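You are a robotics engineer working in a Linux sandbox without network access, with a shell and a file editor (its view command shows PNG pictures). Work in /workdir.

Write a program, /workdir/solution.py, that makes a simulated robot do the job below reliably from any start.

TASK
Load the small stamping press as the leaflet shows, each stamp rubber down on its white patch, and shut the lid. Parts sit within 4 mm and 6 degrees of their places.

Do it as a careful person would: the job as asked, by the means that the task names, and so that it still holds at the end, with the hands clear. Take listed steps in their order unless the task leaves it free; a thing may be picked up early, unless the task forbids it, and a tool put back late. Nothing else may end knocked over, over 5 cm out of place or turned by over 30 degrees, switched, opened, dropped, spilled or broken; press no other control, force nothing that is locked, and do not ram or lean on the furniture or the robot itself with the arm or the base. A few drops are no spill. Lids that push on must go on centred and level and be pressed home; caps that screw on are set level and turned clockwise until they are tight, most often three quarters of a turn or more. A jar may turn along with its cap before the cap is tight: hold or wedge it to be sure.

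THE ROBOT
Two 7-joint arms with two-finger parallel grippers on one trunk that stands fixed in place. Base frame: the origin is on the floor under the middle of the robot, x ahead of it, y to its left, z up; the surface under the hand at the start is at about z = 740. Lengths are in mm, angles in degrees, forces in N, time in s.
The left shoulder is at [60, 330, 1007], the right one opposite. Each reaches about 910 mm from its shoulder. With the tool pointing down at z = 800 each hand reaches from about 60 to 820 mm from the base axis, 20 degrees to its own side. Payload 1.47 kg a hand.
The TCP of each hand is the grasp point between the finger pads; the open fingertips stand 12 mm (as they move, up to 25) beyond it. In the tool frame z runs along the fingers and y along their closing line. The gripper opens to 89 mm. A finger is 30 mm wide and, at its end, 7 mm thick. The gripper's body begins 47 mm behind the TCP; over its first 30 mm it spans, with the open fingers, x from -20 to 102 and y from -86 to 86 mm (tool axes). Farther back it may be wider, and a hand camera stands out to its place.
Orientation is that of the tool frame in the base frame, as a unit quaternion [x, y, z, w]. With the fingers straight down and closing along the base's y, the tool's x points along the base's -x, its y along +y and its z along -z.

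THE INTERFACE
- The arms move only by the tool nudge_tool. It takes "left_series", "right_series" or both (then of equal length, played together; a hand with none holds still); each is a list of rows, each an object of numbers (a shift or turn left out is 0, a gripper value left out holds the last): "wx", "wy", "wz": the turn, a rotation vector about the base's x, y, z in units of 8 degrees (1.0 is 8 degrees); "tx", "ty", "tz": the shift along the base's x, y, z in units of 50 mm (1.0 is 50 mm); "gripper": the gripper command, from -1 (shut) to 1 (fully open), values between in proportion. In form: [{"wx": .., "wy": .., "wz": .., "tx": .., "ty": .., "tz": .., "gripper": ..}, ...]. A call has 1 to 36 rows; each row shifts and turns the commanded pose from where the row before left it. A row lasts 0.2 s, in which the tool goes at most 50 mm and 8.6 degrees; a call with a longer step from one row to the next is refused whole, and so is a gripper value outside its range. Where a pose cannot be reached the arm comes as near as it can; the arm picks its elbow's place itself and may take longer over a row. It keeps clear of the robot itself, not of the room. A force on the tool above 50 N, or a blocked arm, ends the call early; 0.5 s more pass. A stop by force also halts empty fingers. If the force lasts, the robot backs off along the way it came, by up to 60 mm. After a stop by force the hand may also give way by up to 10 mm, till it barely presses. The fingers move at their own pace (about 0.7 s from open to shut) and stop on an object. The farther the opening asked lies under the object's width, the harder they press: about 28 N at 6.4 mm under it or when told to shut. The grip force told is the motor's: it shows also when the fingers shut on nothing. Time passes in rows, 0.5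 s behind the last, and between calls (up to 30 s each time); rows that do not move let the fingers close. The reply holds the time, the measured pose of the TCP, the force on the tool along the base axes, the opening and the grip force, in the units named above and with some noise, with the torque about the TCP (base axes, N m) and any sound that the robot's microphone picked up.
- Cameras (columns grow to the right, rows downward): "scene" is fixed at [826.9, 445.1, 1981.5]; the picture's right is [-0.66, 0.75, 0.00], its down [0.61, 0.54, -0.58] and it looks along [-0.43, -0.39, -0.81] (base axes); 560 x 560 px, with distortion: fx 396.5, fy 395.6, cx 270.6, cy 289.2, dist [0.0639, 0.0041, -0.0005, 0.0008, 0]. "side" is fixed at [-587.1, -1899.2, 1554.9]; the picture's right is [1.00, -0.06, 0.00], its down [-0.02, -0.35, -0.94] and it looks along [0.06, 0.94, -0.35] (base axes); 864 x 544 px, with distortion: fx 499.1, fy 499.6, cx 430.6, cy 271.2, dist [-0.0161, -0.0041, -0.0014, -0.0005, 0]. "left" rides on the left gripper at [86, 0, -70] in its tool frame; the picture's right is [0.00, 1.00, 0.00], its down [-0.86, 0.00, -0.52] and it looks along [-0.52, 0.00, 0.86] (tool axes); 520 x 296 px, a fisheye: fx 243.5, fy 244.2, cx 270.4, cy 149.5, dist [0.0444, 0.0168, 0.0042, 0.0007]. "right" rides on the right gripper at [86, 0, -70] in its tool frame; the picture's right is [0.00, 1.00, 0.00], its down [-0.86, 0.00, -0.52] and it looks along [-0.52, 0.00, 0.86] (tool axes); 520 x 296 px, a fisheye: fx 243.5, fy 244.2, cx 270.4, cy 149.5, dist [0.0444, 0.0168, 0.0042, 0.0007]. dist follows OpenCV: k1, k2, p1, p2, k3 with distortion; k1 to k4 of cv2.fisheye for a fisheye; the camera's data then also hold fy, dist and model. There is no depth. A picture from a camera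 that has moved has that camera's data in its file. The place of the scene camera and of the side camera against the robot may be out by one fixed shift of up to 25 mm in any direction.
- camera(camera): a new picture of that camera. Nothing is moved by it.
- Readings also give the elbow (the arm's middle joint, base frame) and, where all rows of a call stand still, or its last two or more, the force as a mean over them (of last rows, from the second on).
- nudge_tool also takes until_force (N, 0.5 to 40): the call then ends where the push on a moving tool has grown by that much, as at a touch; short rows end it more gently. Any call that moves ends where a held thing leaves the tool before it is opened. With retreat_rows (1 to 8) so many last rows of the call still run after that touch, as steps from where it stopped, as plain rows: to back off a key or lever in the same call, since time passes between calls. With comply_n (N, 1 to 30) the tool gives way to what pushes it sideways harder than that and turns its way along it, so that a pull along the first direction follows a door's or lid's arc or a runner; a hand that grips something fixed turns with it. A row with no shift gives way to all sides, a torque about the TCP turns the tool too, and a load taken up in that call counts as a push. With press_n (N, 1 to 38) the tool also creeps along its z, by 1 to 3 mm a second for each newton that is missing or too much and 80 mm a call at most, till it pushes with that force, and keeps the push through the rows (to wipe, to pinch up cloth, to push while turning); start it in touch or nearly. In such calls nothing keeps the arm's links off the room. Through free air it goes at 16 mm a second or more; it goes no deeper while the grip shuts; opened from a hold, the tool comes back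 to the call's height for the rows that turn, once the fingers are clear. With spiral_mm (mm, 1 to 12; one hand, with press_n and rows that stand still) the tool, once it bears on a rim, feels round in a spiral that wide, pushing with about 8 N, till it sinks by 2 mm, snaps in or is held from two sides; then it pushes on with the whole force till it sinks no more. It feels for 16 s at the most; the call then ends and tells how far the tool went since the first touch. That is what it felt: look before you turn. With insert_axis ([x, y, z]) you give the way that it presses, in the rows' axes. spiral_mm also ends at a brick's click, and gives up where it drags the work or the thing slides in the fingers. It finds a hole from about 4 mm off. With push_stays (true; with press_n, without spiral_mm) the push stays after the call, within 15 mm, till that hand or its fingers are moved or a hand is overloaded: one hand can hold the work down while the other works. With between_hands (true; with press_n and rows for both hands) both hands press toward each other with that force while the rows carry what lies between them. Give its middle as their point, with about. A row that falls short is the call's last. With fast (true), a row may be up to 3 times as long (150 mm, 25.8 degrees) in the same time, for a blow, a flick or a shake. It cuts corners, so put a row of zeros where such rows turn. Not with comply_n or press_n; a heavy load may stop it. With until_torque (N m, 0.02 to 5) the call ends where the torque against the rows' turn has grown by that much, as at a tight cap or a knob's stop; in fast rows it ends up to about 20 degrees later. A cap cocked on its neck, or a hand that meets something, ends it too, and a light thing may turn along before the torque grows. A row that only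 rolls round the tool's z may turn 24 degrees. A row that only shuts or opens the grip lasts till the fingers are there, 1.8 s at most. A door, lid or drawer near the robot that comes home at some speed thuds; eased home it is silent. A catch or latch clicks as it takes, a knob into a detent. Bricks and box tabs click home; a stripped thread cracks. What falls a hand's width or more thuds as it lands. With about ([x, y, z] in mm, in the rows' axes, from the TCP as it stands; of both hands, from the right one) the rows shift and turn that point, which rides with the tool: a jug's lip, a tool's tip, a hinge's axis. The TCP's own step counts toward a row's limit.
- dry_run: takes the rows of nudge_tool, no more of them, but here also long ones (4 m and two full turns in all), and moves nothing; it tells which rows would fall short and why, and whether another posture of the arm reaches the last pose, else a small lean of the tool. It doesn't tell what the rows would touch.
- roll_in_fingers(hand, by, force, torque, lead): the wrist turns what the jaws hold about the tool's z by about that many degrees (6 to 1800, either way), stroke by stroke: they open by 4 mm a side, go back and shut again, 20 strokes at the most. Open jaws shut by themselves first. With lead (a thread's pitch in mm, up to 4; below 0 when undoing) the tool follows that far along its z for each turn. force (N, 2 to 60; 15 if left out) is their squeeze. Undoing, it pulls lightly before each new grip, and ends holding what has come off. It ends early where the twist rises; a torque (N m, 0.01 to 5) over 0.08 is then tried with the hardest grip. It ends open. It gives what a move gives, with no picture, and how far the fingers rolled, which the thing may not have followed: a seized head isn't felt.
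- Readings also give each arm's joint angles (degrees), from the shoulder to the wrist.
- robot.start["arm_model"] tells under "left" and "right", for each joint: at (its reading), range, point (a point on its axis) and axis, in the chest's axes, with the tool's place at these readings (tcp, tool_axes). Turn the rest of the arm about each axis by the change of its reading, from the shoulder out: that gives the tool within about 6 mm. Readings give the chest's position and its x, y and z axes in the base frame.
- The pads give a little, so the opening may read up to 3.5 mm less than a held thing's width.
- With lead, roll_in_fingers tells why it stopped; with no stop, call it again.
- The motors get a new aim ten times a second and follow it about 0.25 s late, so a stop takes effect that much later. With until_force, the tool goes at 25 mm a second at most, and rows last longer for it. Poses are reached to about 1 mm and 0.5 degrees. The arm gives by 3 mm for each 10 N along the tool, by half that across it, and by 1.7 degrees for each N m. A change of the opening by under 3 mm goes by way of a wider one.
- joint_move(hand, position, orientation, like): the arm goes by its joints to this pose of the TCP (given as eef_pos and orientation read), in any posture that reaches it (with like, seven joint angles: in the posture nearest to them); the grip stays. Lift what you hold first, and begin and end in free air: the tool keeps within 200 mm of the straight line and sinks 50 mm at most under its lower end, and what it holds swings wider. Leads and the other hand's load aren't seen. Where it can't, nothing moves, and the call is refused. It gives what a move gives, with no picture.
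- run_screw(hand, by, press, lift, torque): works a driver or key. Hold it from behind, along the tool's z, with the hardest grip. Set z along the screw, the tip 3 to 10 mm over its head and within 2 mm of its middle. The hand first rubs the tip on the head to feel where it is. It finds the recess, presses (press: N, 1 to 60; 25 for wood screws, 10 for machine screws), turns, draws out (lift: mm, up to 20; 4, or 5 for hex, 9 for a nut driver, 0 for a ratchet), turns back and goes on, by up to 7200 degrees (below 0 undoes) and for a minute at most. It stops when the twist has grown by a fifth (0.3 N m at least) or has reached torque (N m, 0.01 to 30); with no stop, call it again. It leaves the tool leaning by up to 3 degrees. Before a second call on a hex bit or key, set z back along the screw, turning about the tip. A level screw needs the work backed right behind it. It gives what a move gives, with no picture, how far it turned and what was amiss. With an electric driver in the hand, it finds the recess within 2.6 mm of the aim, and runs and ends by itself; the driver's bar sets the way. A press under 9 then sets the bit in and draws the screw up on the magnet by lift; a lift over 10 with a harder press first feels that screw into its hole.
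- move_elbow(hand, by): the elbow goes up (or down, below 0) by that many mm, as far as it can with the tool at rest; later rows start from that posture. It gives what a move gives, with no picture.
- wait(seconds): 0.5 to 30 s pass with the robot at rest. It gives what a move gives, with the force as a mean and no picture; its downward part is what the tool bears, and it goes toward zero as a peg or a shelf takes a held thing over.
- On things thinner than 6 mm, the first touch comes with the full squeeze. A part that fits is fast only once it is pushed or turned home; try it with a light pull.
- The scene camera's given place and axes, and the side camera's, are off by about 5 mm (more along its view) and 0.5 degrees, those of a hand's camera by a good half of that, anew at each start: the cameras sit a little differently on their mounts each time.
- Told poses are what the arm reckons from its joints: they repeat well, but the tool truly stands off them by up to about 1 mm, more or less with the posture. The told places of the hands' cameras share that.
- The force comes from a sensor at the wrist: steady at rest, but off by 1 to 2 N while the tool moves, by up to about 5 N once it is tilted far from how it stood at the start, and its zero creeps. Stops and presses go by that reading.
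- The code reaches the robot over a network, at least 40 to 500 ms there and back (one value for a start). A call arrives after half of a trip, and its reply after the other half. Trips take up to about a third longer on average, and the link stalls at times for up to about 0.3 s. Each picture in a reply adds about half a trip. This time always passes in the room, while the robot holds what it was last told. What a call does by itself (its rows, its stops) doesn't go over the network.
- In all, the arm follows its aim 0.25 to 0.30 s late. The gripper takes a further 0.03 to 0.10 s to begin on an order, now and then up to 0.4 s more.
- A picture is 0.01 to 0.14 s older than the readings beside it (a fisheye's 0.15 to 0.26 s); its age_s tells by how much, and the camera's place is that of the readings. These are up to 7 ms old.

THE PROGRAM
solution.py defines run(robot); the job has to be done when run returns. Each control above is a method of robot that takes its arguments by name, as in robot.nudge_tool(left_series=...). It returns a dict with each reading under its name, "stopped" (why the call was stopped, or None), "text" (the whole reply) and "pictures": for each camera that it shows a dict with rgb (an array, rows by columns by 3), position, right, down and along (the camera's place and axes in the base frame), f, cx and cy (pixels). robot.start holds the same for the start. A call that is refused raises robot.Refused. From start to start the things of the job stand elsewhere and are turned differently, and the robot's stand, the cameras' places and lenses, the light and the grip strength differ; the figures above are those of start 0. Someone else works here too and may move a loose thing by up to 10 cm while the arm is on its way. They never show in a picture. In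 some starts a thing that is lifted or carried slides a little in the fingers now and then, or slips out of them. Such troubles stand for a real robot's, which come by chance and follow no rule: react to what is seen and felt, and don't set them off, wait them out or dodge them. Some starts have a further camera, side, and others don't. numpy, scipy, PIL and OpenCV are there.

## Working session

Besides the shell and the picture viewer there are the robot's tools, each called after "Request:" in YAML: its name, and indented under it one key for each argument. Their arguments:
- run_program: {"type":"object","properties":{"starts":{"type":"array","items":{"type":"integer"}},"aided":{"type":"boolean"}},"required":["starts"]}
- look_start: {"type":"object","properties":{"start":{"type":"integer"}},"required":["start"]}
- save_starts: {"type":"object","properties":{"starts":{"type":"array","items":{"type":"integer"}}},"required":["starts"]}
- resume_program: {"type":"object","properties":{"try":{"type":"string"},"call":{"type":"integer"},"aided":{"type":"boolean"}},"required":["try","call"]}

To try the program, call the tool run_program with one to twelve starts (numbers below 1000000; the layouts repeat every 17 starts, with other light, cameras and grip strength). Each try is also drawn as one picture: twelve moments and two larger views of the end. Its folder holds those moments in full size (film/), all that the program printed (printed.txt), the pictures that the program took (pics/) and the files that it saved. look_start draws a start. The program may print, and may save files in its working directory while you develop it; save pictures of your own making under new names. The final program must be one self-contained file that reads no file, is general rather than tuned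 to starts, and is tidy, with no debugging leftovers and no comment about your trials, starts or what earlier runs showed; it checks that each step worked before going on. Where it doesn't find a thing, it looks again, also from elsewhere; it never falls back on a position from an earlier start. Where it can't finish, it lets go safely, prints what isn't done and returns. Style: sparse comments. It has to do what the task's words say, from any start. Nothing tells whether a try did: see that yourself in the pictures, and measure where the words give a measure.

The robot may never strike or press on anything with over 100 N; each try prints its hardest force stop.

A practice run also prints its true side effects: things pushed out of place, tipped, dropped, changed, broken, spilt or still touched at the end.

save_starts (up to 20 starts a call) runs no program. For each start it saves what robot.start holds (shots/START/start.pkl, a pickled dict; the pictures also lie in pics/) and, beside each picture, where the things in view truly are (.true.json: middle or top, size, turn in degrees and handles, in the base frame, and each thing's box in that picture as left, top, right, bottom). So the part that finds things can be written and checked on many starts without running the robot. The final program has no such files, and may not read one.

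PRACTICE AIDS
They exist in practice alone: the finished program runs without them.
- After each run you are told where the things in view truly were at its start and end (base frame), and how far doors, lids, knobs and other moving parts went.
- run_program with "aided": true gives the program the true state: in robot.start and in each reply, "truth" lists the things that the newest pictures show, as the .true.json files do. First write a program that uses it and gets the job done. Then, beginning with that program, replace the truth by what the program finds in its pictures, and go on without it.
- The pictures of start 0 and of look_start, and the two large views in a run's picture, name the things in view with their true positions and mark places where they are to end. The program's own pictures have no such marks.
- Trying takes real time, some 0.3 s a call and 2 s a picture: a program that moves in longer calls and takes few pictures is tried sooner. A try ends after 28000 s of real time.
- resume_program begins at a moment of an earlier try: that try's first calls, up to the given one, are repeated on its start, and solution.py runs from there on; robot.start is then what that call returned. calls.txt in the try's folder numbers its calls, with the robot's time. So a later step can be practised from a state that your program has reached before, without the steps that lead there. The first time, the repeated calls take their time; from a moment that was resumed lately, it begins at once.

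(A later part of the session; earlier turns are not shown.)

```bash
cd /workdir && sed -n 1121,1650p solution.py
```

```text
    @property
    def on_side(self):
        return abs(self.pose.R[2, 1]) > 0.7

    @property
    def on_lid(self):
        return self.pose.p[2] > RIM + 2

    @property
    def tilted(self):
        return np.abs(self.pose.R[2]).max() < cos(3)

    def corners(self, pose=None):
        return (pose or self.pose) @ np.array([(*xy, z) for xy in self.kind.shape for z in (-4, 4)])

    def grip(self, closing, lean=0.0, offset=0.0):
        """The fingers close along that direction, lean about it and end a little above the part's foot."""
        resting = Pose(np.zeros(3), rot(X, 90 * np.sign(self.pose.R[2, 1]) * self.on_side))
        corners, level = self.corners(resting), rot(Z, closing - 90)
        R, span = level @ rot(Y, lean) @ DOWN, corners @ level[:, 1]
        corner = lowest_corner(R, np.ptp(span))
        p = level @ vec(offset, (span.max() + span.min()) / 2, 0) - R @ (corner * (min(1, abs(lean) / 35), 1, 1))
        p[2] = corners[:, 2].min() + self.kind.tip_gap - R[2] @ corner
        usual = closing % 180 in ((90,) if self.kind is MAGNET else self.kind.grips)
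        cost = abs(lean) / 12 + abs(offset) / 9 + (0 if usual else 2)
        return Grip(resting.inv @ Pose(p, R), round(np.ptp(span)), cost)

    def grips(self, by_the_end=False):
        def ways(closing):
            length = np.ptp(self.corners(Pose.flat(0, 0, 0, -closing))[:, 1])
            others = [(0, 9), (15, 0), (30, 0), (42, 0)]
            if by_the_end:
                others += [(0, length / 2 + 8), (0, length / 4 + 9), (30, length / 2 - 5), (30, 5 - length / 2)]
            return [(0, 0)] + [(s * lean, s * offset) for lean, offset in others for s in (-1, 1)]

        closings = {*self.kind.grips, 0} if by_the_end else self.kind.grips
        return [self.grip(closing + turn, *way) for closing in closings for turn in (0, 180) for way in ways(closing)]

    def risk(self, fingers):
        """How likely fingers at those points are stopped by an unseen straight step that stopped the earlier ones."""
        def stopped(points):
            low = points[points[:, 2] < self.corners()[:, 2].min() + 9]
            beyond = (low @ sides).max(0, initial=-np.inf) - (self.corners() @ sides).max(0)
            return ramp(beyond - np.arange(0, 18, 1.5)[:, None], -1.5, 1)

        if not self.blocked:
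            return 0.0
        sides = np.array([rot(Z, turn) @ X for turn in range(0, 360, 10)]).T
        weight = np.prod([stopped(points) + 0.003 for points in self.blocked], 0)
        return (weight * stopped(fingers)).sum() / weight.sum()


@dataclass
class Move:
    arm: Arm
    q: np.ndarray
    grip: Grip
    goal: Pose
    opening: float
    height: float


def carried(take, put, grip, height):
    """Tool poses for a carry with the part's middle at that height."""
    return [tool + Z * (height - (tool @ grip.tool.inv).p[2]) for tool in (take, put)]


def levelled(pose):
    """Takes a slight tilt for an error of measurement."""
    up = pose.R[:, np.abs(pose.R[2]).argmax()]
    axis = np.cross(up * np.sign(up[2]), Z)
    return pose if np.linalg.norm(axis) > sin(7) else Pose(pose.p, rot(axis, np.degrees(1)) @ pose.R)


def plain(view, points):
    """Where a level grid of 5 mm shows nothing but bare table, mat or board for 45 mm around."""
    looks = cv2.GaussianBlur(np.dstack([view.hue, 0.3 * view.logs.mean(2)]), (0, 0), 1.5)
    values, seen = view.sample(points, looks)
    disc = cv2.getStructuringElement(cv2.MORPH_ELLIPSE, (19, 19))
    even = (cv2.morphologyEx(values, cv2.MORPH_GRADIENT, disc) < 0.14).all(-1)
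    return even & (cv2.erode(np.uint8(seen), disc) > 0) & (view.sample(points, grey(view))[0] < 0.5)


# ---------------------------------------------------------------- the bench and the press

def camera_pose(eye, yaw, pitch):
    """The tool pose whose camera stands at the eye and looks down, toward yaw; pitch turns it further down."""
    R = rot(Z, yaw) @ rot(Y, pitch) @ DOWN
    return Pose(np.asarray(eye, float) - R @ CAMERA_AT, R)


def outward(arm, point, lean):
    """A turn that leans a hand over the point back toward its shoulder."""
    return rot(rot(Z, heading(point - arm.chain.shoulder)) @ Y, -lean)


def overlooks(arm, point, turn, height):
    away = heading(point - arm.chain.shoulder)
    eye = np.r_[point[:2], RIM + height] - rot(Z, away + turn) @ X * 0.3 * height
    return [camera_pose(eye + Z * rise - rot(Z, away) @ X * back, away + turn, 10)
            for rise in (0, 55) for back in (0, 40, 80, 120, 160)]


class Bench:
    """The two arms and what is known of the things around them."""

    def __init__(self, robot):
        state, self.room = dict(robot.start), {}
        self.left, self.right = (Arm(robot, side, state, self.room) for side in ("left", "right"))
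        self.left.other, self.right.other = self.right, self.left
        self.press, self.card, self.lid_angle = None, None, OPEN
        self.overview, self.placed = [], {}

    def arms_for(self, point):
        """The free arms, the handier one first."""
        return sorted((arm for arm in (self.left, self.right) if not arm.busy),
                      key=lambda arm: np.linalg.norm(point - arm.chain.shoulder) + 150 * arm.parked)

    def survey(self):
        views = [self.left.look(), self.right.look()]
        for view in views:
            view.arm.gain = measure_cast(view)
        self.room.update(wall=find_wall(views), leaflet=find_leaflet(views))
        self.room["holder"] = Box(Pose.flat(500, -400, 820), (400, 300, 80))
        try:
            self.left.park()
        except Trouble:
            self.right.park()
        for x, y, yaw in ((600, -170, -90), (600, -370, -90), (600, -600, 90), (580, 150, 90), (560, 400, -90)):
            arm = self.left if y > 0 else self.right
            if arm.reach(*(camera_pose((x - back, y, 1110 - y / 20), yaw, 12) for back in (0, 40, 80))):
                self.overview.append(arm.look())
        views += self.overview
        self.room["leaflet"] = find_leaflet(views)
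        if self.room["leaflet"] is None:
            raise Trouble("the leaflet is not to be seen")
        self.set_press(find_press(views))
        self.calibrate(self.left)
        self.calibrate(self.right)
        self.room["tray"] = find_tray([view for view in views if view.arm is self.left])

    def set_press(self, pose):
        if pose is None:
            raise Trouble("the press is not to be seen")
        before, self.press = self.press, Pose.flat(*pose.p[:2], 0, pose.yaw)
        for part in self.placed.values():
            part.pose = self.press @ before.inv @ part.pose
        self.room["press"] = Box(self.press @ Pose.flat(5, 0, 745), (97, 116, 20))
        self.room["lid"] = self.lid_boxes(self.lid_angle)[0]

    def lid_frame(self, angle):
        return self.press @ Pose(HINGE, rot(Y, angle))

    def lid_boxes(self, angle):
        """The lid's plate and its tab."""
        frame = self.lid_frame(angle)
        return Box(frame @ Pose.flat(-93, 0, 2), (94, 115, 2.5)), Box(frame @ Pose.flat(*TAB), TAB_HALF)

    def calibrate(self, arm):
        """Finds how the hand's camera sits from pictures of the press taken all round."""
        for _ in range(3):
            views = [arm.look() for turn, height in ((55, 200), (140, 270), (220, 200), (305, 270))
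                     if arm.reach(*overlooks(arm, self.press.p, turn, height))]
            pose, arm.mount = find_press(views), np.zeros(6)
            if pose is not None and len(views) > 2:
                pose, share = fit_marks(views, Pose.flat(*pose.p[:2], 0, pose.yaw), press_marks,
                                        (20, 20, 0, 0, 0, 5), (12, 8, 4, 2, 2), calibrate=True)
                self.set_press(pose)
                if share > 0.8:
                    return
        raise Trouble(f"the {arm.side} camera gets no steady view of the press")

    def print_marks(self, view, card, reach):
        """The stamps that are in their places and the white patches that are still free."""
        found = []
        for place in PLACES:
            part = self.placed.get(place)
            if place.kind is not MAGNET:
                where = (self.press @ self.card).inv @ part.pose if part else place.pose
                marks = place.kind.marks if part else place.kind.patch_marks
                found += [(where @ points, *rest) for points, *rest in marks(view, card @ where, reach)]
        return found

    def all_marks(self, view, press, reach):
        inside = self.print_marks(view, press @ self.card, reach) if self.card else []
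        return press_marks(view, press, reach) + [(self.card @ points, *rest) for points, *rest in inside]

    def track_press(self, view, by_card=True):
        """Updates the press's pose and the camera's height from one picture; tells whether it could."""
        for fresh, marks in itertools.product((False, True), [self.all_marks] * by_card + [press_marks]):
            pose = find_press([view]) if fresh else self.press
            if pose is not None:
                pose, share = fit_marks([view], Pose.flat(*pose.p[:2], 0, pose.yaw), marks,
                                        (10, 10, 1.5, 0, 0, 4), (10, 6, 3, 2) if fresh else (6, 3, 2))
                if share > (0.7 if fresh else 0.45 + 0.05 * self.press.gap(pose)[0]):
                    view.told += -Z * pose.p[2]
                    self.set_press(pose)
                    return True
        return False

    def look_over(self, point, turn, height):
        for arm in self.arms_for(point):
            if arm.reach(*overlooks(arm, point, turn, height)):
                return arm.look()
        return None

    def press_views(self, by_card=True):
        for turn, height in ((180, 220), (100, 200), (260, 240), (140, 340), (20, 300), (220, 180), (60, 180)):
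            view = self.look_over(self.press.p, turn, height)
            if view is not None and self.track_press(view, by_card):
                yield view

    def see_press(self):
        for view in self.press_views():
            return view
        raise Trouble("the press is not to be seen")

    def see_card(self):
        """Measures the card in the press by its white patches and its stamps. Returns the view."""
        for view in self.press_views(by_card=False):
            for shift in sorted(itertools.product(range(-20, 61, 10), repeat=2), key=np.linalg.norm):
                pose, share = fit_marks([view], self.press @ (CORNERED + vec(*shift, 0)), self.print_marks,
                                        (10, 10, 0, 0, 0, 6), (10, 6, 3, 2))
                if share > 0.55:
                    self.card = self.press.inv @ pose
                    return view
        raise Trouble("the card's print is not to be seen in the press")

    def rest_finger(self, point, height, opening=0):
        """Sets the fingertips down on a point in the press frame. Returns the arm and the height that it felt."""
        point = self.press @ vec(*point[:2], height)
        for sideways, lean, arm, turn in itertools.product((0, 90), (0, 20, 35, 50), self.arms_for(point), (180, 0)):
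            R = outward(arm, point, lean) @ rot(Z, heading(point - arm.chain.shoulder) + turn + sideways) @ DOWN
            tool = Pose(point - R @ lowest_corner(R, opening), R)
            plan = arm.plan([tool + Z * 40, tool], opening)
            if plan and plan[0] < 3:
                arm.grip(opening)
                arm.travel(tool + Z * 40, plan[1])
                if not arm.follow(tool + Z * 12, speed=20, guard=2):
                    arm.touch(-Z * 18, speed=5)
                return arm, height + arm.pose.p[2] - tool.p[2]
        raise Trouble("the fingertips find no way there")

    def feel(self, point, height):
        arm, felt = self.rest_finger(point, height)
        arm.follow(arm.aim + Z * 40)
        return felt - height

    def slide(self, point, height, shift, turn=0.0, opening=0):
        """Draws what lies there along under the fingertips."""
        arm, _ = self.rest_finger(point, height, opening)
        tip, R = lowest_corner(arm.aim.R, opening), rot(Z, turn) @ arm.aim.R
        arm.wipe(Pose(arm.aim @ tip + self.press.R @ shift - R @ tip, R), 4.5)
        arm.follow(arm.aim + Z * 40)


# ---------------------------------------------------------------- the sheets

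ENTRY, ROLL = vec(20, 14, 0), 6.0


class Sheets:
    def __init__(self, bench):
        self.bench, self.arm, self.room = bench, bench.right, bench.room
        self.standing, self.holder = [PAD, GRID, CARD], Pose.flat(600, -320, SLOT, 90)
        for sheet in self.standing:
            if self.spot([view for view in bench.overview if view.arm is self.arm], sheet):
                break

    def load(self, sheet):
        """A sheet that slips and is not back in its holder is looked for on the press."""
        pose = self.see(sheet)
        if pose is None:
            raise Trouble(f"{sheet.name} is not to be seen in its holder")
        for attempt in range(4):
            box = self.room.pop(sheet)
            try:
                self.lay(sheet, *self.take(sheet, pose))
                break
            except Miss:
                if attempt == 3:
                    raise
            self.room[sheet] = box
            pose = self.see(sheet)
            if pose is None:
                del self.room[sheet]
                break
        self.standing.remove(sheet)
        if sheet is CARD:
            self.corner_card()
        else:
            self.seat(sheet)

    def spot(self, views, sheet):
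        """One sheet tells where the holder and the other sheets stand."""
        pose = find_sheet(views, sheet, views[1].camera().p) if len(views) > 2 else None
        if pose is not None:
            front = pose.R[:, 2] * np.sign(pose.R[1, 2])
            self.holder = Pose.flat(*(pose.p - front * sheet.slot)[:2], SLOT, heading(front))
            self.room["holder"] = Box(self.holder + Z * 10, (58, 108, 17))
            for other in self.standing:
                middle = self.holder @ Pose.flat(other.slot, 0, other.half[0])
                self.room[other] = Box(middle, np.add(other.half[::-1], 2))
        return pose

    def see(self, sheet):
        """Looks at the sheet's upper edge from the front, from above and from behind."""
        asides = [(0, 250), (80, 230), (-80, 230), (160, 250), (-160, 250), (0, 210)]
        aside, height = 0, 190
        for _ in range(10):
            top, front = self.holder @ vec(sheet.slot + aside, 0, 2 * sheet.half[0]), self.holder.R[:, 0]
            views = [self.arm.look() for ahead in (0.55, 0.0, -0.45)
                     if self.arm.reach(*(camera_pose(top + (front * ahead + Z) * (height - back / 4) - X * back,
                                                     heading(-front * sense), 20 - 36 * ahead * sense)
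                                         for sense in (1, -1) for back in (0, 40, 80, 120)))]
            pose = self.spot(views, sheet)
            if pose is not None and np.linalg.norm((pose.p - top)[:2]) < 25:
                return pose
            if pose is None and not asides:
                break
            aside, height = asides.pop(0) if pose is None else (0, 190)
        return None

    def leaning(self, sheet, turn, angle, offset, roll=0.0):
        """The sheet with its lowest corner that far from a corner of the well, raised by the angle about its foot."""
        corner = Pose(np.r_[-WELL, sheet.rest] + offset, rot(X, roll) @ rot(Y, -angle))
        return self.bench.press @ Pose.flat(0, 0, 0, turn) @ corner @ Pose.flat(*sheet.half)

    def ladder(self, sheet, turn, lean, grip, offset):
        """Tool poses that let the sheet's upper edge down on the lower one of the opened fingers."""
        first = self.leaning(sheet, turn, lean, offset)
        up, across = first.R[:, 0], first.R[:, 2]
        above = (sheet.rest + 2 if sheet is CARD else RIM + 2 if turn else LID_TOP + 1) + 7 * cos(lean) + 8 * sin(lean)
        last = np.degrees(np.arcsin((above - sheet.rest) / (2 * sheet.half[0])))
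        poses = []
        for share in np.linspace(0, 1, 6):
            angle = lean - 10 + share * (last - lean + 10)
            edge = self.leaning(sheet, turn, angle, offset) @ (sheet.half[0], grip.p[1], -sheet.half[2])
            poses.append(Pose(edge + up * (tip_reach(50) - 24 + 16 * share) + across * 25, (first @ grip).R))
        away = poses[-1] + unit(up * (1, 1, 0)) * 16
        return poses + [away, away + Z * 40]

    def plan(self, sheet, pose):
        """Where the reach is short, the sheet is held off its middle or drawn nearer along its slot as it rises."""
        options, nearer = [], pose.R[:, 1] * -np.sign(pose.R[0, 1])
        rise = max([2 * other.half[0] for other in self.standing if other is not sheet] + [45]) + 20
        for aside, back in itertools.product((0, 25, -25, 50, -50), (0, 90)):
            for sense in (1, -1):
                grip = Pose(vec(sheet.half[0] + tip_reach(0) - 26, aside, 0), np.c_[sense * Y, -sense * Z, -X])
                take = [pose @ grip + shift for shift in (Z * 45, 0, Z * 45, Z * rise + nearer * back)]
                taking = self.arm.plan(take, 24)
                for turn, lean in itertools.product((0,) if sheet is CARD else (0, 180), (50, 60, 70, 78, 86)):
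                    lay = [self.leaning(sheet, turn, lean, ENTRY + Z * 60, ROLL) @ grip,
                           self.leaning(sheet, turn, lean, 0) @ grip]
                    laying = taking and self.arm.plan(lay + self.ladder(sheet, turn, lean, grip, 0), 50)
                    if laying:
                        cost = taking[0] + laying[0] + turn / 60 + (lean - 50) / 10 + 2 * (lean > 80)
                        options.append((cost, grip, take, taking[1], turn, lean, laying[1]))
            if options:
                return min(options, key=lambda option: option[0])[1:]
        raise Trouble(f"{sheet.name} cannot be brought to the press")

    def take(self, sheet, pose):
        """Draws the sheet out of its holder and brings it over the press."""
        arm = self.arm
        grip, (above, on, *out), take_q, turn, lean, lay_q = self.plan(sheet, pose)
        arm.grip(24)
        arm.travel(above, take_q)
        arm.trim(above)
        stop = arm.follow(on, speed=25, guard=3)
        if not stop:
            arm.trim(on)
            arm.grip(0)
        if stop or arm.opening < sheet.half[2] or arm.follow(on + Z * 30, speed=25, guard=10):
            arm.grip(24)
            arm.follow(above + Z * 20, speed=25)
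            raise Miss(f"the fingers got no hold of {sheet.name}")
        arm.follow(*out, speed=100)
        arm.loaded = arm.opening > sheet.half[2]
        if arm.loaded:
            load = [np.r_[grip.inv @ (vec(x, y, 0) * sheet.half), 10]
                    for x in np.linspace(-1, 1, 5) for y in np.linspace(-1, 1, 7)]
            arm.travel(self.leaning(sheet, turn, lean, ENTRY + Z * 60, ROLL) @ grip, lay_q, load)
            self.bench.track_press(arm.look())
        self.hold_check(sheet)
        return grip, turn, lean

    def hold_check(self, sheet):
        if self.arm.opening <= sheet.half[2]:
            self.arm.loaded = False
            self.arm.let_go()
            raise Miss(f"{sheet.name} slipped from the fingers")

    def lay(self, sheet, grip, turn, lean):
        """Feels for the well's side, floor and end with the sheet's foot, then lets it down.
        A thin sheet may give way in the fingers unfelt; the picture's measures hold then."""
        def tool(shift=0.0, roll=0.0):
            return self.leaning(sheet, turn, lean, offset + Z * shift, roll) @ grip

        arm, well = self.arm, self.bench.press.R @ rot(Z, turn)
        offset = ENTRY + Z * (RIM - 7 - sheet.rest)
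        arm.follow(tool(28, ROLL), speed=60)
        arm.trim(tool(28, ROLL))
        self.hold_check(sheet)
        calm = arm.force
        if arm.follow(tool(0, ROLL), speed=8, guard=2):
            grip += X * (arm.pose.p[2] - tool(-offset[2], ROLL).p[2]) / sin(lean)
            arm.follow(tool(0, ROLL), speed=10)
        self.hold_check(sheet)
        side = arm.touch(well @ -Y * 2 * ENTRY[1], speed=3, force=1.5)
        offset[1] -= 0 if side is None else side - 1.2
        arm.follow(tool(), speed=8, guard=4)
        for _ in range(3):
            pushed = (arm.force - calm) @ well[:, 1]
            if abs(pushed) > 1:
                offset[1] += 0.7 * np.sign(pushed)
                arm.follow(tool(), speed=10)
        depth = arm.touch(-Z * (offset[2] + 10), speed=4, force=3)
        self.hold_check(sheet)
        offset[2] -= (offset[2] if depth is None else depth) - 1.5
        arm.follow(tool(), speed=10)
        run = arm.touch(well @ -X * 23, speed=3, force=1.5)
        offset -= (23 if run is None else run - 0.5, 0, 1)
        arm.follow(tool(), speed=10)
        arm.grip(50)
        arm.loaded = False
        *rungs, away, up = self.ladder(sheet, turn, lean, grip, offset * (0, 1, 0))
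        if not arm.follow(*rungs, speed=25, guard=4):
            arm.touch(well @ -X * (2 + 2 * sheet.half[2]), speed=3, force=1.5)
            arm.follow(away, up, speed=25, guard=4)
        arm.let_go()

    def square_up(self, sheet):
        """Draws a sheet that lies on the rim over the well. Tells whether it saw one."""
        views = [self.bench.look_over(self.bench.press.p, turn, 250) for turn in (180, 100, 260)]
        pose = find_fallen([view for view in views if view], sheet, self.bench.press)
        if pose is not None:
            point = pose.p * (0.5, 0.5, 1)
            self.bench.slide(point, point[2] + sheet.half[2], (pose.inv @ point - point) * (1, 1, 0), -pose.yaw, 50)
        return pose is not None

    def seat(self, sheet):
        top = sheet.rest + 2 * sheet.half[2]
        for _ in range(8):
            view = self.bench.see_press()
            dark, seen = view.sample(self.bench.press @ plane((0, 0), WELL - 15, 4, top), 1 - lit_grey(view))
            proud = self.bench.feel(vec(0, 0), top)
            if proud < -3.3 if sheet is PAD else dark[seen].mean() > 0.5:
                raise Trouble(f"{sheet.name} is not in the well")
            if proud < 2.5:
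                return
            if proud < 0.7 * (RIM - sheet.rest) or not self.square_up(sheet):
                high = max((X, -X, Y, -Y), key=lambda side: self.bench.feel(side[:2] * (WELL - 25), top))
                self.bench.slide(high[:2] * (WELL - 25), top, -20 * high)
        raise Trouble(f"{sheet.name} does not lie flat in the well")

    def corner_card(self, within=1.2):
        """A card on the rim is first drawn to the middle, and one that lies askew is straightened on one wall."""
        for attempt in range(8):
            self.bench.see_card()
            card = self.bench.card
            distance, turn = card.gap(CORNERED)
            if distance < within + 0.2 * attempt and abs(turn) < 1 + 0.1 * attempt:
                return
            on_rim = not self.bench.placed and (np.abs(Box(card, CARD.half).corners()[:, :2]) > WELL + 2.5).any()
            shift = -card.p if on_rim else np.minimum(CORNERED.p - card.p, -0.3) * (1, abs(turn) < 2.5, 0)
            beyond = 4 if on_rim else 6 + min(abs(turn), 8)
            self.bench.slide(card.p, CARD_TOP, shift + unit(shift) * beyond, turn, 50)
        raise Trouble("the card does not stay in the corner")


# ---------------------------------------------------------------- the lid

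class Lid:
    """A corner of each finger pinches the ends of the tab, which turns between them."""

    def __init__(self, bench):
        self.bench, self.arm, self.side, self.lean = bench, None, 1, 45

    def tool(self, angle):
        share = np.clip((120 - angle) / (120 - RAISED), 0, 1)
        lean, ahead = 45 + share * (self.lean - 45), self.bench.press.R @ X * self.side
        x, z = cos(lean) * ahead + sin(lean) * Z, sin(lean) * ahead - cos(lean) * Z
        pinch = self.bench.lid_frame(angle) @ (TAB - 2.5 * X)
        return Pose(pinch + 11.5 * x - (tip_reach(48) - 3.5) * z, np.c_[x, np.cross(z, x), z])

    def arc(self, start, end):
        return [self.tool(angle) for angle in np.linspace(start, end, int(abs(end - start) / 5) + 2)[1:]]

    def angle_in(self, view):
        """Open, shut or None, by where the tab shows."""
        for angle in (0.0, OPEN):
            values, seen = view.sample(self.bench.lid_frame(angle) @ (TAB + plane((0, 0), (2, 18), 2, 0)), teal(view))
            if (values * seen).mean() > 0.4:
                return angle
        return None

    def see(self):
        nearer = (self.bench.look_over(self.bench.lid_frame(OPEN) @ TAB, turn, 240) for turn in (180, 0, 90))
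        for view in itertools.chain(self.bench.press_views(), filter(None, nearer)):
            angle = self.angle_in(view)
            if angle is not None:
                self.set(angle)
                return angle
        raise Trouble("the lid's tab is not to be seen")

    def set(self, angle):
        self.bench.lid_angle = angle
        self.bench.set_press(self.bench.press)

    def take(self, end, leans=(45,), hindrance=lambda arm, q: 0):
        """Takes hold of the tab in the way that suits a swing to that angle best."""
        start, options = self.bench.lid_angle, []
        for arm, self.side, self.lean in itertools.product((self.bench.left, self.bench.right), (1, -1), leans):
            if self.side < 0 or self.lean > 0:
                plan = arm.plan([self.tool(start) + Z * 50, self.tool(start)] + self.arc(start, end)[::-4][::-1], 62)
                if plan:
                    options.append((plan[0] + hindrance(arm, plan[2]), plan[1], arm, self.side, self.lean))
        if not options:
            raise Trouble("the lid is out of reach")
        _, q, self.arm, self.side, self.lean = min(options, key=lambda option: option[0])
        self.arm.grip(62)
        self.arm.travel(self.tool(start) + Z * 50, q)
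        self.bench.track_press(self.arm.look())
        self.arm.follow(self.tool(start) + Z * 25, speed=60)
        self.arm.trim(self.tool(start) + Z * 25)
        self.arm.follow(self.tool(start), speed=10, guard=3)
        if np.linalg.norm(self.arm.pose.p - self.tool(start).p) > 3 or self.arm.grip(45) < 46.2:
            self.release()
            raise Miss("the fingers got no hold of the lid's tab")
```

```bash
cd /workdir && sed -n 1651,2163p solution.py
```

```text
    def swing(self, end):
        """Slows down near either end."""
        start = self.bench.lid_angle
        first, last = np.clip((start, end), 6, OPEN - 6)
        stop = (self.arm.follow(*self.arc(start, first), speed=20, guard=10)
                or self.arm.follow(*self.arc(first, last), speed=60))
        for guard in () if stop else (3, 5, 8):
            self.arm.follow(self.tool(end + 2 * np.sign(end - last)), speed=5, guard=guard)
            if self.arm.pose.p[2] < self.tool(end).p[2] + 1 or end == RAISED:
                break
        self.set(end)
        if stop or self.arm.opening < 46.2:
            self.release()
            raise Miss("the lid did not follow")

    def release(self):
        self.arm.grip(62)
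        self.arm.follow(self.arm.aim + Z * 60, speed=60)
        self.arm.busy = False

    def turn_to(self, end):
        for _ in range(4):
            if self.see() == end:
                return
            with suppress(Miss):
                self.take(end)
                self.swing(end)
                self.release()
        if self.see() != end:
            raise Trouble("the lid does not turn")

    @contextmanager
    def raised(self, point):
        """Holds the lid up so that the other hand can work around the point."""
        def hindrance(arm, q):
            other = arm.other
            tools = [Pose(np.r_[point[:2], 790], outward(other, point, lean) @ rot(Z, turn) @ DOWN)
                     for lean in (0, 20) for turn in range(0, 360, 90)]
            return sum(other.plan([tool, tool + Z * 60], 89, arm.body(q) + (0, 0, 0, 30)) is None for tool in tools)

        self.turn_to(OPEN)
        self.take(RAISED, (45, 15, -25), hindrance)
        self.swing(RAISED)
        self.arm.busy = True
        try:
            yield
        finally:
            self.arm.other.let_go()
            self.arm.other.park()
            with suppress(Miss):
                self.swing(OPEN)
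                self.release()
            self.turn_to(OPEN)


# ---------------------------------------------------------------- the magnets and stamps

class Parts:
    def __init__(self, bench, lid):
        self.bench, self.lid = bench, lid
        self.known, self.placed, self.mistaken, self.last_seen = [], bench.placed, [], {}
        for view in bench.overview:
            if view.arm is bench.left:
                self.spot(view, view.onto(view.centre, TABLE), 320)
        self.board = np.median([part.pose.p for part in self.known if part.kind is not MAGNET] or [np.zeros(3)], 0)
        pointed = [part for part in self.known if part.kind in (HEART, BUTTERFLY)]
        if pointed:
            self.last_seen = dict.fromkeys(KINDS, max(pointed, key=lambda p: p.score).pose)
        for part in self.known:
            part.pose = self.as_before(part.kind, part.pose)

    # what lies where

    def as_before(self, kind, pose):
        """Of the poses that look the same, the one that keeps a stamp's top side."""
        return kind.like(pose, self.last_seen.get(kind, pose))

    def loose(self, kind=None):
        return [part for part in self.known if part not in self.placed.values() and kind in (None, part.kind)]

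    def goal(self, place):
        """A magnet keeps a little off the card, so as not to land on its edge."""
        aside = np.abs(place.pose.R[:, 1]) * 1.6 * (place.kind is MAGNET)
        return self.bench.press @ self.bench.card.toward(CORNERED, 0.5) @ (place.pose + aside)

    def in_well(self, point):
        return (np.abs(self.bench.press.inv @ point)[:2] < FRAME).all()

    def overlap(self, part):
        """How far the part reaches over the card's edge."""
        card = Box(self.bench.press @ self.bench.card + Z * CARD_TOP, (*CARD.half[:2], 20))
        return -card.distance(part.corners()).min()

    def from_lid(self, points):
        return np.min([Column(box.corners()).beside(points) for box in self.bench.lid_boxes(OPEN)], 0)

    def covered(self, part, margin=2.0):
        return not part.on_lid and self.from_lid(part.corners()).min() < margin

    def columns(self, without=None):
        """What the fingers have to keep clear of."""
        press = self.bench.press
        boxes = [Box(press @ Pose.flat(*(side * (FRAME + WELL) / 2), RIM - 8), (*np.where(side, 8, FRAME), 8))
                 for side in np.r_[np.eye(2), -np.eye(2)]]
        boxes += [self.bench.room["tray"], *(self.bench.lid_boxes(OPEN) if self.bench.lid_angle == OPEN else ())]
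        return [Column(thing.corners()) for thing in boxes + self.known if thing and thing is not without]

    def look_alike(self, kind, points):
        """Whether the points meet the leaflet's pictures, the napkins or the lid's teal tab."""
        tab = self.bench.lid_boxes(self.bench.lid_angle)[1] if kind is MAGNET else None
        boxes = self.bench.room["leaflet"], self.bench.room["tray"], tab
        return any(box.distance(points).min() < 2 for box in boxes if box)

    def spot(self, view, near, radius):
        """Notes the missing parts that the view shows."""
        near = np.r_[near[:2], TABLE + 8]
        for kind in dict.fromkeys(place.kind for place in PLACES if place not in self.placed):
            for score, pose in kind.spot(view, near, radius)[:10]:
                if self.look_alike(kind, np.linspace(pose.p + 4 * Z, view.camera().p, 150)):
                    continue
                if any(k is kind and np.linalg.norm(pose.p - p) < 12 for k, p in self.mistaken):
                    continue
                rivals = [part for part in self.known if part.pose.gap(pose)[0] < 16]
                if all(score > part.score for part in rivals):
                    self.known = [part for part in self.known if part not in rivals]
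                    self.known.append(Part(kind, self.as_before(kind, pose), score))
        for kind in KINDS:
            for part in sorted(self.loose(kind), key=lambda p: -p.score)[6 if kind is MAGNET else 2:]:
                self.known.remove(part)

    def look_around(self, point, turn=180):
        view = self.bench.look_over(point, turn, 260)
        if view is not None:
            self.spot(view, point, 230)

    def close_views(self, part, turn):
        """Two pictures from either side of the part."""
        point, options = part.pose.p, []
        for rank, arm in enumerate(self.bench.arms_for(point)):
            for lean, flip in itertools.product((0, 20, 35), (0, 180)):
                if not options or min(option[0] for option in options) > 2 * rank + lean / 20:
                    R = outward(arm, point, lean) @ rot(Z, part.pose.yaw + turn + flip) @ DOWN
                    tools = [Pose(point + R @ vec(-22, side, -75), R) for side in (-45, 45)]
                    tools = [tool + Z * max(0, RIM + 14 - (tool @ finger_points(89))[:, 2].min()) for tool in tools]
                    plan = arm.plan(tools, 89)
                    if plan:
                        options.append((plan[0] + 2 * rank + lean / 20, arm, plan[1], tools))
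        if not options:
            return None
        _, arm, q, tools = min(options, key=lambda option: option[0])
        arm.travel(tools[0], q)
        first = arm.look()
        arm.follow(tools[1])
        return [first, arm.look()]

    def inspect(self, part):
        """Measures the part and its neighbours from close by; forgets what is not there."""
        for turn in (0, 50, -70):
            views, tray = self.close_views(part, turn), self.bench.room["tray"]
            if views and self.in_well(part.pose.p):
                self.bench.track_press(views[1])
            if views and tray and tray.distance(part.pose.p) < 50:
                self.bench.room["tray"] = fit_tray(views, [tray.pose])
            found = views and locate(views, part.kind, part.pose, 30)
            if found:
                break
        if not found or self.look_alike(part.kind, found[0].p) or any(
                other.pose.gap(found[0])[0] < 6 for other in self.placed.values() if other is not part):
            self.known.remove(part)
            return False
        part.blocked = part.blocked if part.pose.gap(found[0])[0] < 5 else ()
        part.pose, part.score = levelled(found[0]), 1.0
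        for other in self.loose():
            if other is not part and other.score < 1 and other.pose.gap(part.pose)[0] < 65:
                found = locate(views, other.kind, other.pose, 15)
                if found and found[0].gap(part.pose)[0] > 6:
                    other.pose, other.score = levelled(found[0]), 1.0
                elif other.score < 0.7:
                    self.known.remove(other)
        return True

    def find(self, place):
        """A loose part for that place, freshly measured; of those in the well, the nearest."""
        def promise(part):
            away = part.pose.gap(self.goal(place))[0] if self.in_well(part.pose.p) else np.inf
            return part.score >= 0.65, not self.covered(part, 20), -away, part.score

        kind, rounds = place.kind, [self.bench.press.p]
        rounds += [vec(x, y, 0) for x, y in ((620, 220), (580, 430), (420, 280), (720, 60), (430, 20))]
        spots, self.mistaken = [*rounds, "lid", vec(740, 380, 0), vec(560, -220, 0), "again", *rounds], []
        for step in range(40):
            if self.loose(kind):
                part = max(self.loose(kind), key=promise)
                likely = part.score > 0.65
                if self.inspect(part):
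                    return part
                self.mistaken.append((kind, part.pose.p))
                if likely:
                    self.look_around(part.pose.p)
            elif not spots:
                break
            elif not isinstance(spot := spots.pop(0), str):
                self.look_around(spot, 180 if step % 2 else 110)
            elif spot == "lid":
                self.uncover()
            else:
                self.mistaken = []
        raise Trouble(f"{kind.name} is not to be found")

    @cached_property
    def bare(self):
        """The edge of the stamps' board hardly shows, so all around the stamps is left out."""
        points = plane((530, 150), (250, 350), 5, TABLE)
        off_board = np.linalg.norm(points - self.board, axis=-1) > 240
        return points[off_board & np.any([plain(view, points) for view in self.bench.overview], 0)]

    def clearings(self, near):
        """Free spots of the bench, the nearest first."""
        room = [Column(box.corners()) for box in self.bench.room.values() if box] + self.columns()
        gaps = [column.beside(self.bare) for column in room] + [self.from_lid(self.bare) - 10]
        spots = self.bare[np.min(gaps, 0) > 50]
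        spots = spots[np.argsort(np.linalg.norm((spots - near)[:, :2], axis=1))]
        for _ in range(14):
            if len(spots):
                yield spots[0]
                spots = spots[np.linalg.norm(spots - spots[0], axis=1) > 70]

    # moving one part

    def plan(self, part, goals, grips=None):
        """The handiest way to bring the part to one of the goals, or None. The fingers swing wide as they let go."""
        columns, options, best = self.columns(part), [], (np.inf, None)
        around = [column for column in columns if not part.on_lid or column.top > part.pose.p[2] + 4]
        for grip in grips or part.grips():
            fingers, take = finger_points(grip.width + 5), part.pose @ grip.tool
            spare = min([9] + [column.distance(take @ fingers) for column in around])
            risk = 15 * part.risk(take @ fingers)
            for goal in goals if spare > -0.5 else ():
                gap, swing = (min([9] + [column.distance(goal @ grip.tool @ points) for column in columns])
                              for points in (fingers, finger_points(grip.width + 14)))
                if gap > 0:
                    cost = (grip.cost + risk + max(0, 5 - spare) / 2 + max(0, 2 - gap) + max(0, 1 - swing)
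                            + abs(part.pose.gap(goal)[1]) / 360)
                    opening = grip.width + 5 + np.clip(2 * spare - 3, 0, 0 if part.blocked else 4)
                    options.append((cost, grip, goal, opening))
        for cost, grip, goal, opening in sorted(options, key=lambda option: option[0]):
            if cost > best[0] - 0.3:
                break
            take, put, height = part.pose @ grip.tool, goal @ grip.tool, self.carry_height(part.pose.p, goal.p)
            for rank, arm in enumerate(self.bench.arms_for(part.pose.p)):
                plan = arm.plan([take + Z * 40, take, *carried(take, put, grip, height), put, put + Z * 45], opening)
                if plan and cost + plan[0] + rank < best[0]:
                    best = cost + plan[0] + rank, Move(arm, plan[1], grip, goal, opening, height)
        return best[1]

    def carry_height(self, start, end):
        """As low as the way allows."""
        tall = [box for box in self.bench.room.values() if box and box.top > LID_TOP + 6]
        for height in (max(783, start[2] + 15), 835):
            way = np.linspace(np.r_[start[:2], height], np.r_[end[:2], height], 30)
            if all(d.min() >= min(42, d[0] - 2, d[-1] - 2) for d in (box.distance(way) for box in tall)):
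                return height
        return 900

    @staticmethod
    def refit(view, part):
        """The part's pose in one picture, or None if it is not about where it was."""
        pose, share = fit_marks([view], part.pose, part.kind.marks, (4, 4, 0, 0, 0, 4), (5, 3, 2))
        return pose if share > 0.5 else None

    def pick(self, part, move):
        """Returns the tool's pose at the grip."""
        arm, grip, take = move.arm, move.grip, part.pose @ move.grip.tool
        arm.grip(move.opening)
        arm.travel(take + Z * 40, move.q)
        view = arm.look()
        with_press = self.in_well(part.pose.p) and self.bench.track_press(view)
        pose = self.refit(view, part)
        part.doubted = not part.doubted and (pose is None or part.pose.gap(pose)[0] > 3.5)
        if part.doubted:
            raise Miss(f"{part.kind.name} is no longer there")
        if with_press and pose:
            take = pose @ grip.tool
        arm.follow(take + Z * 20, speed=60)
        arm.trim(take + Z * 20)
        if arm.follow(take + Z * 9, speed=12, guard=2) or arm.touch(-Z * 18, speed=5) is not None:
            floor = arm.pose.p[2] + part.kind.tip_gap - take.p[2]
        else:
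            floor = 0.0
        if floor < 4.5:
            take += Z * min(max(floor, -1.5), floor / 2 + 1)
            arm.follow(take, speed=15)
            if -4.5 < arm.grip(0) - grip.width < 2.5:
                arm.loaded = True
                return take
            arm.grip(move.opening)
        part.blocked += (take @ finger_points(move.opening),)
        arm.follow(arm.aim + Z * 45, speed=60)
        raise Miss(f"the fingers got no hold of {part.kind.name}")

    def hold_check(self, part, move, stop):
        arm = move.arm
        if stop or arm.opening < move.grip.width - 5:
            last = arm.pose @ move.grip.tool.inv
            part.pose = Pose.flat(*last.p[:2], TABLE + 8, last.yaw)
            self.last_seen[part.kind], arm.loaded = part.pose, arm.opening >= move.grip.width - 5
            arm.let_go()
            raise Miss(f"{part.kind.name} slipped from the fingers")

    def release(self, part, arm):
        """Lets go from a little higher where the fingers' swing then passes over a neighbour."""
        swung = arm.pose @ finger_points(round(arm.opening) + 18)
        others = [Column(other.corners()) for other in self.placed.values()]
        rise = next((up for up in range(6) if all(other.distance(swung + Z * up) > 0.5 for other in others)), 0)
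        if rise:
            arm.follow(arm.aim + Z * rise, speed=20)
        arm.grip(arm.opening + 5)
        arm.loaded = False
        arm.follow(arm.aim + Z * 12, speed=20)
        arm.follow(arm.aim + Z * 38, speed=100)

    def set_down(self, part, move, put, unsure):
        """Lets the part go where it touches down. Returns False, still holding it, if it touches much too early.
        A magnet is let go just over the grid sheet: it jolts all the sheets if it snaps on while it is held."""
        arm = move.arm
        if arm.follow(put + Z * unsure, speed=15, guard=2) and arm.opening > move.grip.width - 5:
            return False
        if part.kind is MAGNET and self.in_well(put.p):
            arm.trim(put + Z * unsure, 0.3)
        else:
            for force in (1.5, 2.5, 3.5):
                arm.touch(Z * (put.p[2] - 5 - arm.aim.p[2]), speed=3, force=force)
                if arm.pose.p[2] < put.p[2] + 1.2:
                    break
        self.hold_check(part, move, None)
        part.pose, part.blocked = Pose(arm.pose.p, put.R) @ move.grip.tool.inv, ()
        self.last_seen[part.kind] = part.pose
        self.release(part, arm)
        return True

    def shift(self, part, move):
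        """Within the well, one picture places both the part and the press, so that its errors cancel."""
        arm, grip, in_press = move.arm, move.grip, self.in_well(move.goal.p)
        relative, brought = self.bench.press.inv @ move.goal, not self.in_well(part.pose.p)
        take, put = self.pick(part, move), move.goal @ grip.tool
        lifted, hover = carried(take, put, grip, move.height)
        self.hold_check(part, move, arm.follow(take + Z * 8, speed=20, guard=15))
        self.hold_check(part, move, arm.follow(lifted, hover, speed=120))
        free = True
        if in_press:
            if brought:
                free = self.bench.track_press(arm.look()) and move.goal.gap(self.bench.press @ relative)[0] < 15
            put = self.bench.press @ relative @ grip.tool
        if free:
            self.hold_check(part, move, arm.follow(put + Z * 20, speed=40))
            arm.trim(put + Z * 20)
            if self.set_down(part, move, put, 6 if in_press else 14):
                part.pose.p[2] = move.goal.p[2] if in_press else part.pose.p[2]
                return
        self.hold_check(part, move, arm.follow(hover, lifted, speed=120))
        if not self.set_down(part, move, take, 6):
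            arm.let_go()
        self.bench.see_press()
        raise Miss(f"the place for {part.kind.name} was not free")

    # moving parts out of awkward places

    def set_aside(self, part, near, suits=lambda moved: True):
        for spot in self.clearings(near):
            lying = rot(Z, part.pose.yaw) @ rot(X, 90 * np.sign(part.pose.R[2, 1]) * part.on_side)
            goals = [Pose(spot + Z * (6 if part.on_side else 4), rot(Z, turn) @ lying) for turn in (0, 90, -90)]
            move = self.plan(part, goals, part.grips(by_the_end=True))
            if move and suits(move.goal):
                self.shift(part, move)
                return True
        return False

    def topple(self, part):
        """Tips a magnet that lies on its side so far that it falls flat when let go."""
        side = np.sign(part.pose.R[2, 1])
        for spot in self.clearings(part.pose.p):
            goals = [Pose(spot + Z * 7.5, rot(Z, yaw) @ rot(X, side * 35)) for yaw in range(0, 360, 45)]
            move = not part.blocked and self.plan(part, goals, [part.grip(90 + 90 * side, 0, -10)])
            if move:
                self.shift(part, move)
                part.pose = Pose.flat(*part.pose.p[:2], part.pose.p[2] - 3.5, part.pose.yaw)
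                return True
        return self.set_aside(part, vec(480, 250, 0))

    def drag(self, part):
        """Draws a magnet that cannot be gripped nearer and away from what hems it in."""
        def freedom(shift):
            corners = part.corners() + shift
            gaps = [box.distance(corners).min() for box in self.bench.room.values() if box]
            gaps += [column.beside(corners).min() for column in self.columns(part)]
            return min(60, *gaps) - np.linalg.norm(corners[0] - self.bench.arms_for(corners[0])[0].chain.shoulder) / 2

        shift, press = max((rot(Z, turn) @ X * 35 for turn in range(0, 360, 30)), key=freedom), self.bench.press
        self.bench.slide(press.inv @ part.pose.p, part.corners()[:, 2].max(), press.R.T @ shift)
        part.pose += shift

    def uncover(self):
        """Moves away what lies under the open lid."""
        hidden = [part.pose.p for part in self.loose() if self.covered(part, 30)]
        point = np.mean(hidden or [self.bench.lid_boxes(OPEN)[1].pose.p], 0)
        with suppress(Miss), self.lid.raised(point):
            self.mistaken = []
            self.look_around(point)
            self.look_around(self.bench.lid_frame(OPEN) @ (0.75 * TAB), 150)
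            for _ in range(10):
                hidden = [part for part in self.loose() if self.covered(part, 30)]
                if not hidden:
                    break
                part = max(hidden, key=lambda p: (-len(p.blocked), p.score))
                with suppress(Miss):
                    if self.inspect(part) and self.covered(part, 30) and not self.set_aside(part, part.pose.p):
                        self.known.remove(part)
                        self.mistaken.append((part.kind, part.pose.p))

    # the places

    def sits(self, part, place, within):
        """Measured both from the card and from the press. The card is placed less surely once stamps cover it."""
        goals = [self.bench.press @ card @ place.pose for card in (self.bench.card, CORNERED)]
        distance, turn = np.abs([goal.gap(part.kind.like(part.pose, goal)) for goal in goals]).max(0)
        overlap = self.overlap(part) if part.kind is MAGNET else 0
        return (distance < within and turn < 1.5 * within and overlap < (1.8 if len(self.placed) > 4 else 0.1)
                and not part.tilted and abs(part.pose.p[2] - place.pose.p[2]) < 3)

    def check(self, view, part, place, within):
        """Looks from close by unless the one picture leaves room to spare.
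        A magnet is left alone if it may be, as it takes the grid sheet along when it is lifted."""
        within = 3.6 if part.kind is MAGNET else within
        pose = self.refit(view, part)
        part.pose = pose or part.pose
        if pose and self.sits(part, place, within - 0.6):
            return True
        return self.inspect(part) and self.sits(part, place, within)

    def fill(self, place):
        for attempt in range(12):
            try:
                part = self.find(place)
                turns = (0, 180) if place.kind is MAGNET else (0,)
                goals = [self.goal(place) @ Pose.flat(0, 0, 0, turn) for turn in turns]
                awkward = self.covered(part) or part.on_side or part.tilted or part.blocked
                move = not awkward and self.plan(part, goals)
                if move:
                    self.shift(part, move)
                    view = move.arm.look()
                    self.bench.track_press(view)
                    if self.check(view, part, place, min(2.7 + 0.15 * attempt, 3.3)):
                        self.placed[place] = part
                        return
                elif not self.covered(part) and (self.topple(part) if part.on_side else self.relay(part, goals)):
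                    continue
                elif self.covered(part, 30):
                    self.uncover()
                elif part.kind is MAGNET:
                    self.drag(part)
            except Miss:
                continue
        raise Trouble(f"{place.kind.name} cannot be brought to its place")

    def relay(self, part, goals):
        """Puts the part where it can be gripped anew, perhaps by the other hand."""
        def suits(pose):
            known, self.known = self.known, [other for other in self.known if other is not part]
            move, self.known = self.plan(Part(part.kind, pose), goals), known
            return move is not None

        return self.set_aside(part, vec(460, (part.pose.p[1] + goals[0].p[1]) / 2, 0), suits)

    def load(self, places):
        for within in (3.0, 3.2, 3.4, 3.7):
            for place in places:
                if place not in self.placed:
                    self.fill(place)
            view = self.bench.see_card()
            for place, part in list(self.placed.items()):
                if not self.check(view, part, place, within):
                    del self.placed[place]
            if len(self.placed) == len(places):
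                return
        raise Trouble("the parts do not stay in their places")


def run(robot):
    bench = Bench(robot)
    lid = Lid(bench)
    steps = ["opening the lid", "foam pad", "grid sheet", "card", "magnets", "stamps", "shutting the lid"]
    try:
        bench.survey()
        sheets = Sheets(bench)
        lid.turn_to(OPEN)
        steps.pop(0)
        for sheet in (PAD, GRID, CARD):
            sheets.load(sheet)
            steps.pop(0)
        parts = Parts(bench, lid)
        parts.load(PLACES[:4])
        sheets.corner_card(2.2)
        steps.pop(0)
        parts.load(PLACES)
        steps.pop(0)
        lid.turn_to(0.0)
        print("The press is loaded and shut.")
    except (Trouble, robot.Refused) as trouble:
        print(f"Not done: {', '.join(steps)} ({trouble}).")
    for arm in (bench.left, bench.right):
        with suppress(Trouble, robot.Refused):
            arm.let_go()
```

```bash
cd /workdir && cat dev/j2.py; grep -n "truth\|TRACE\|open(" solution.py; md5sum solution.py; cp solution.py /tmp/solution_final_a.py
```

```text
"""rows: start; press; daisy; butterfly; star; leaf; heart; greeting; 4 magnets; card; grid; pad  (x y yaw each)"""
import sys; sys.path.insert(0,'dev'); from judge import *
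N=['small stamping press','daisy','butterfly','star','leaf','heart','greeting']+['teal']*4+['lilac','grid','foam']; Zs=[749]+[754]*6+[753]*4+[750,749,746]
for l in sys.stdin:
    f=l.strip().split(';')
    if len(f)>2: print(f[0],judge('; '.join(f'{n} middle [{v.split()[0]}, {v.split()[1]}, {z}], turned {v.split()[2]}' for n,z,v in zip(N,Zs,f[1:]))))
9dc9aad0b68114a8398274781932638b  solution.py
```

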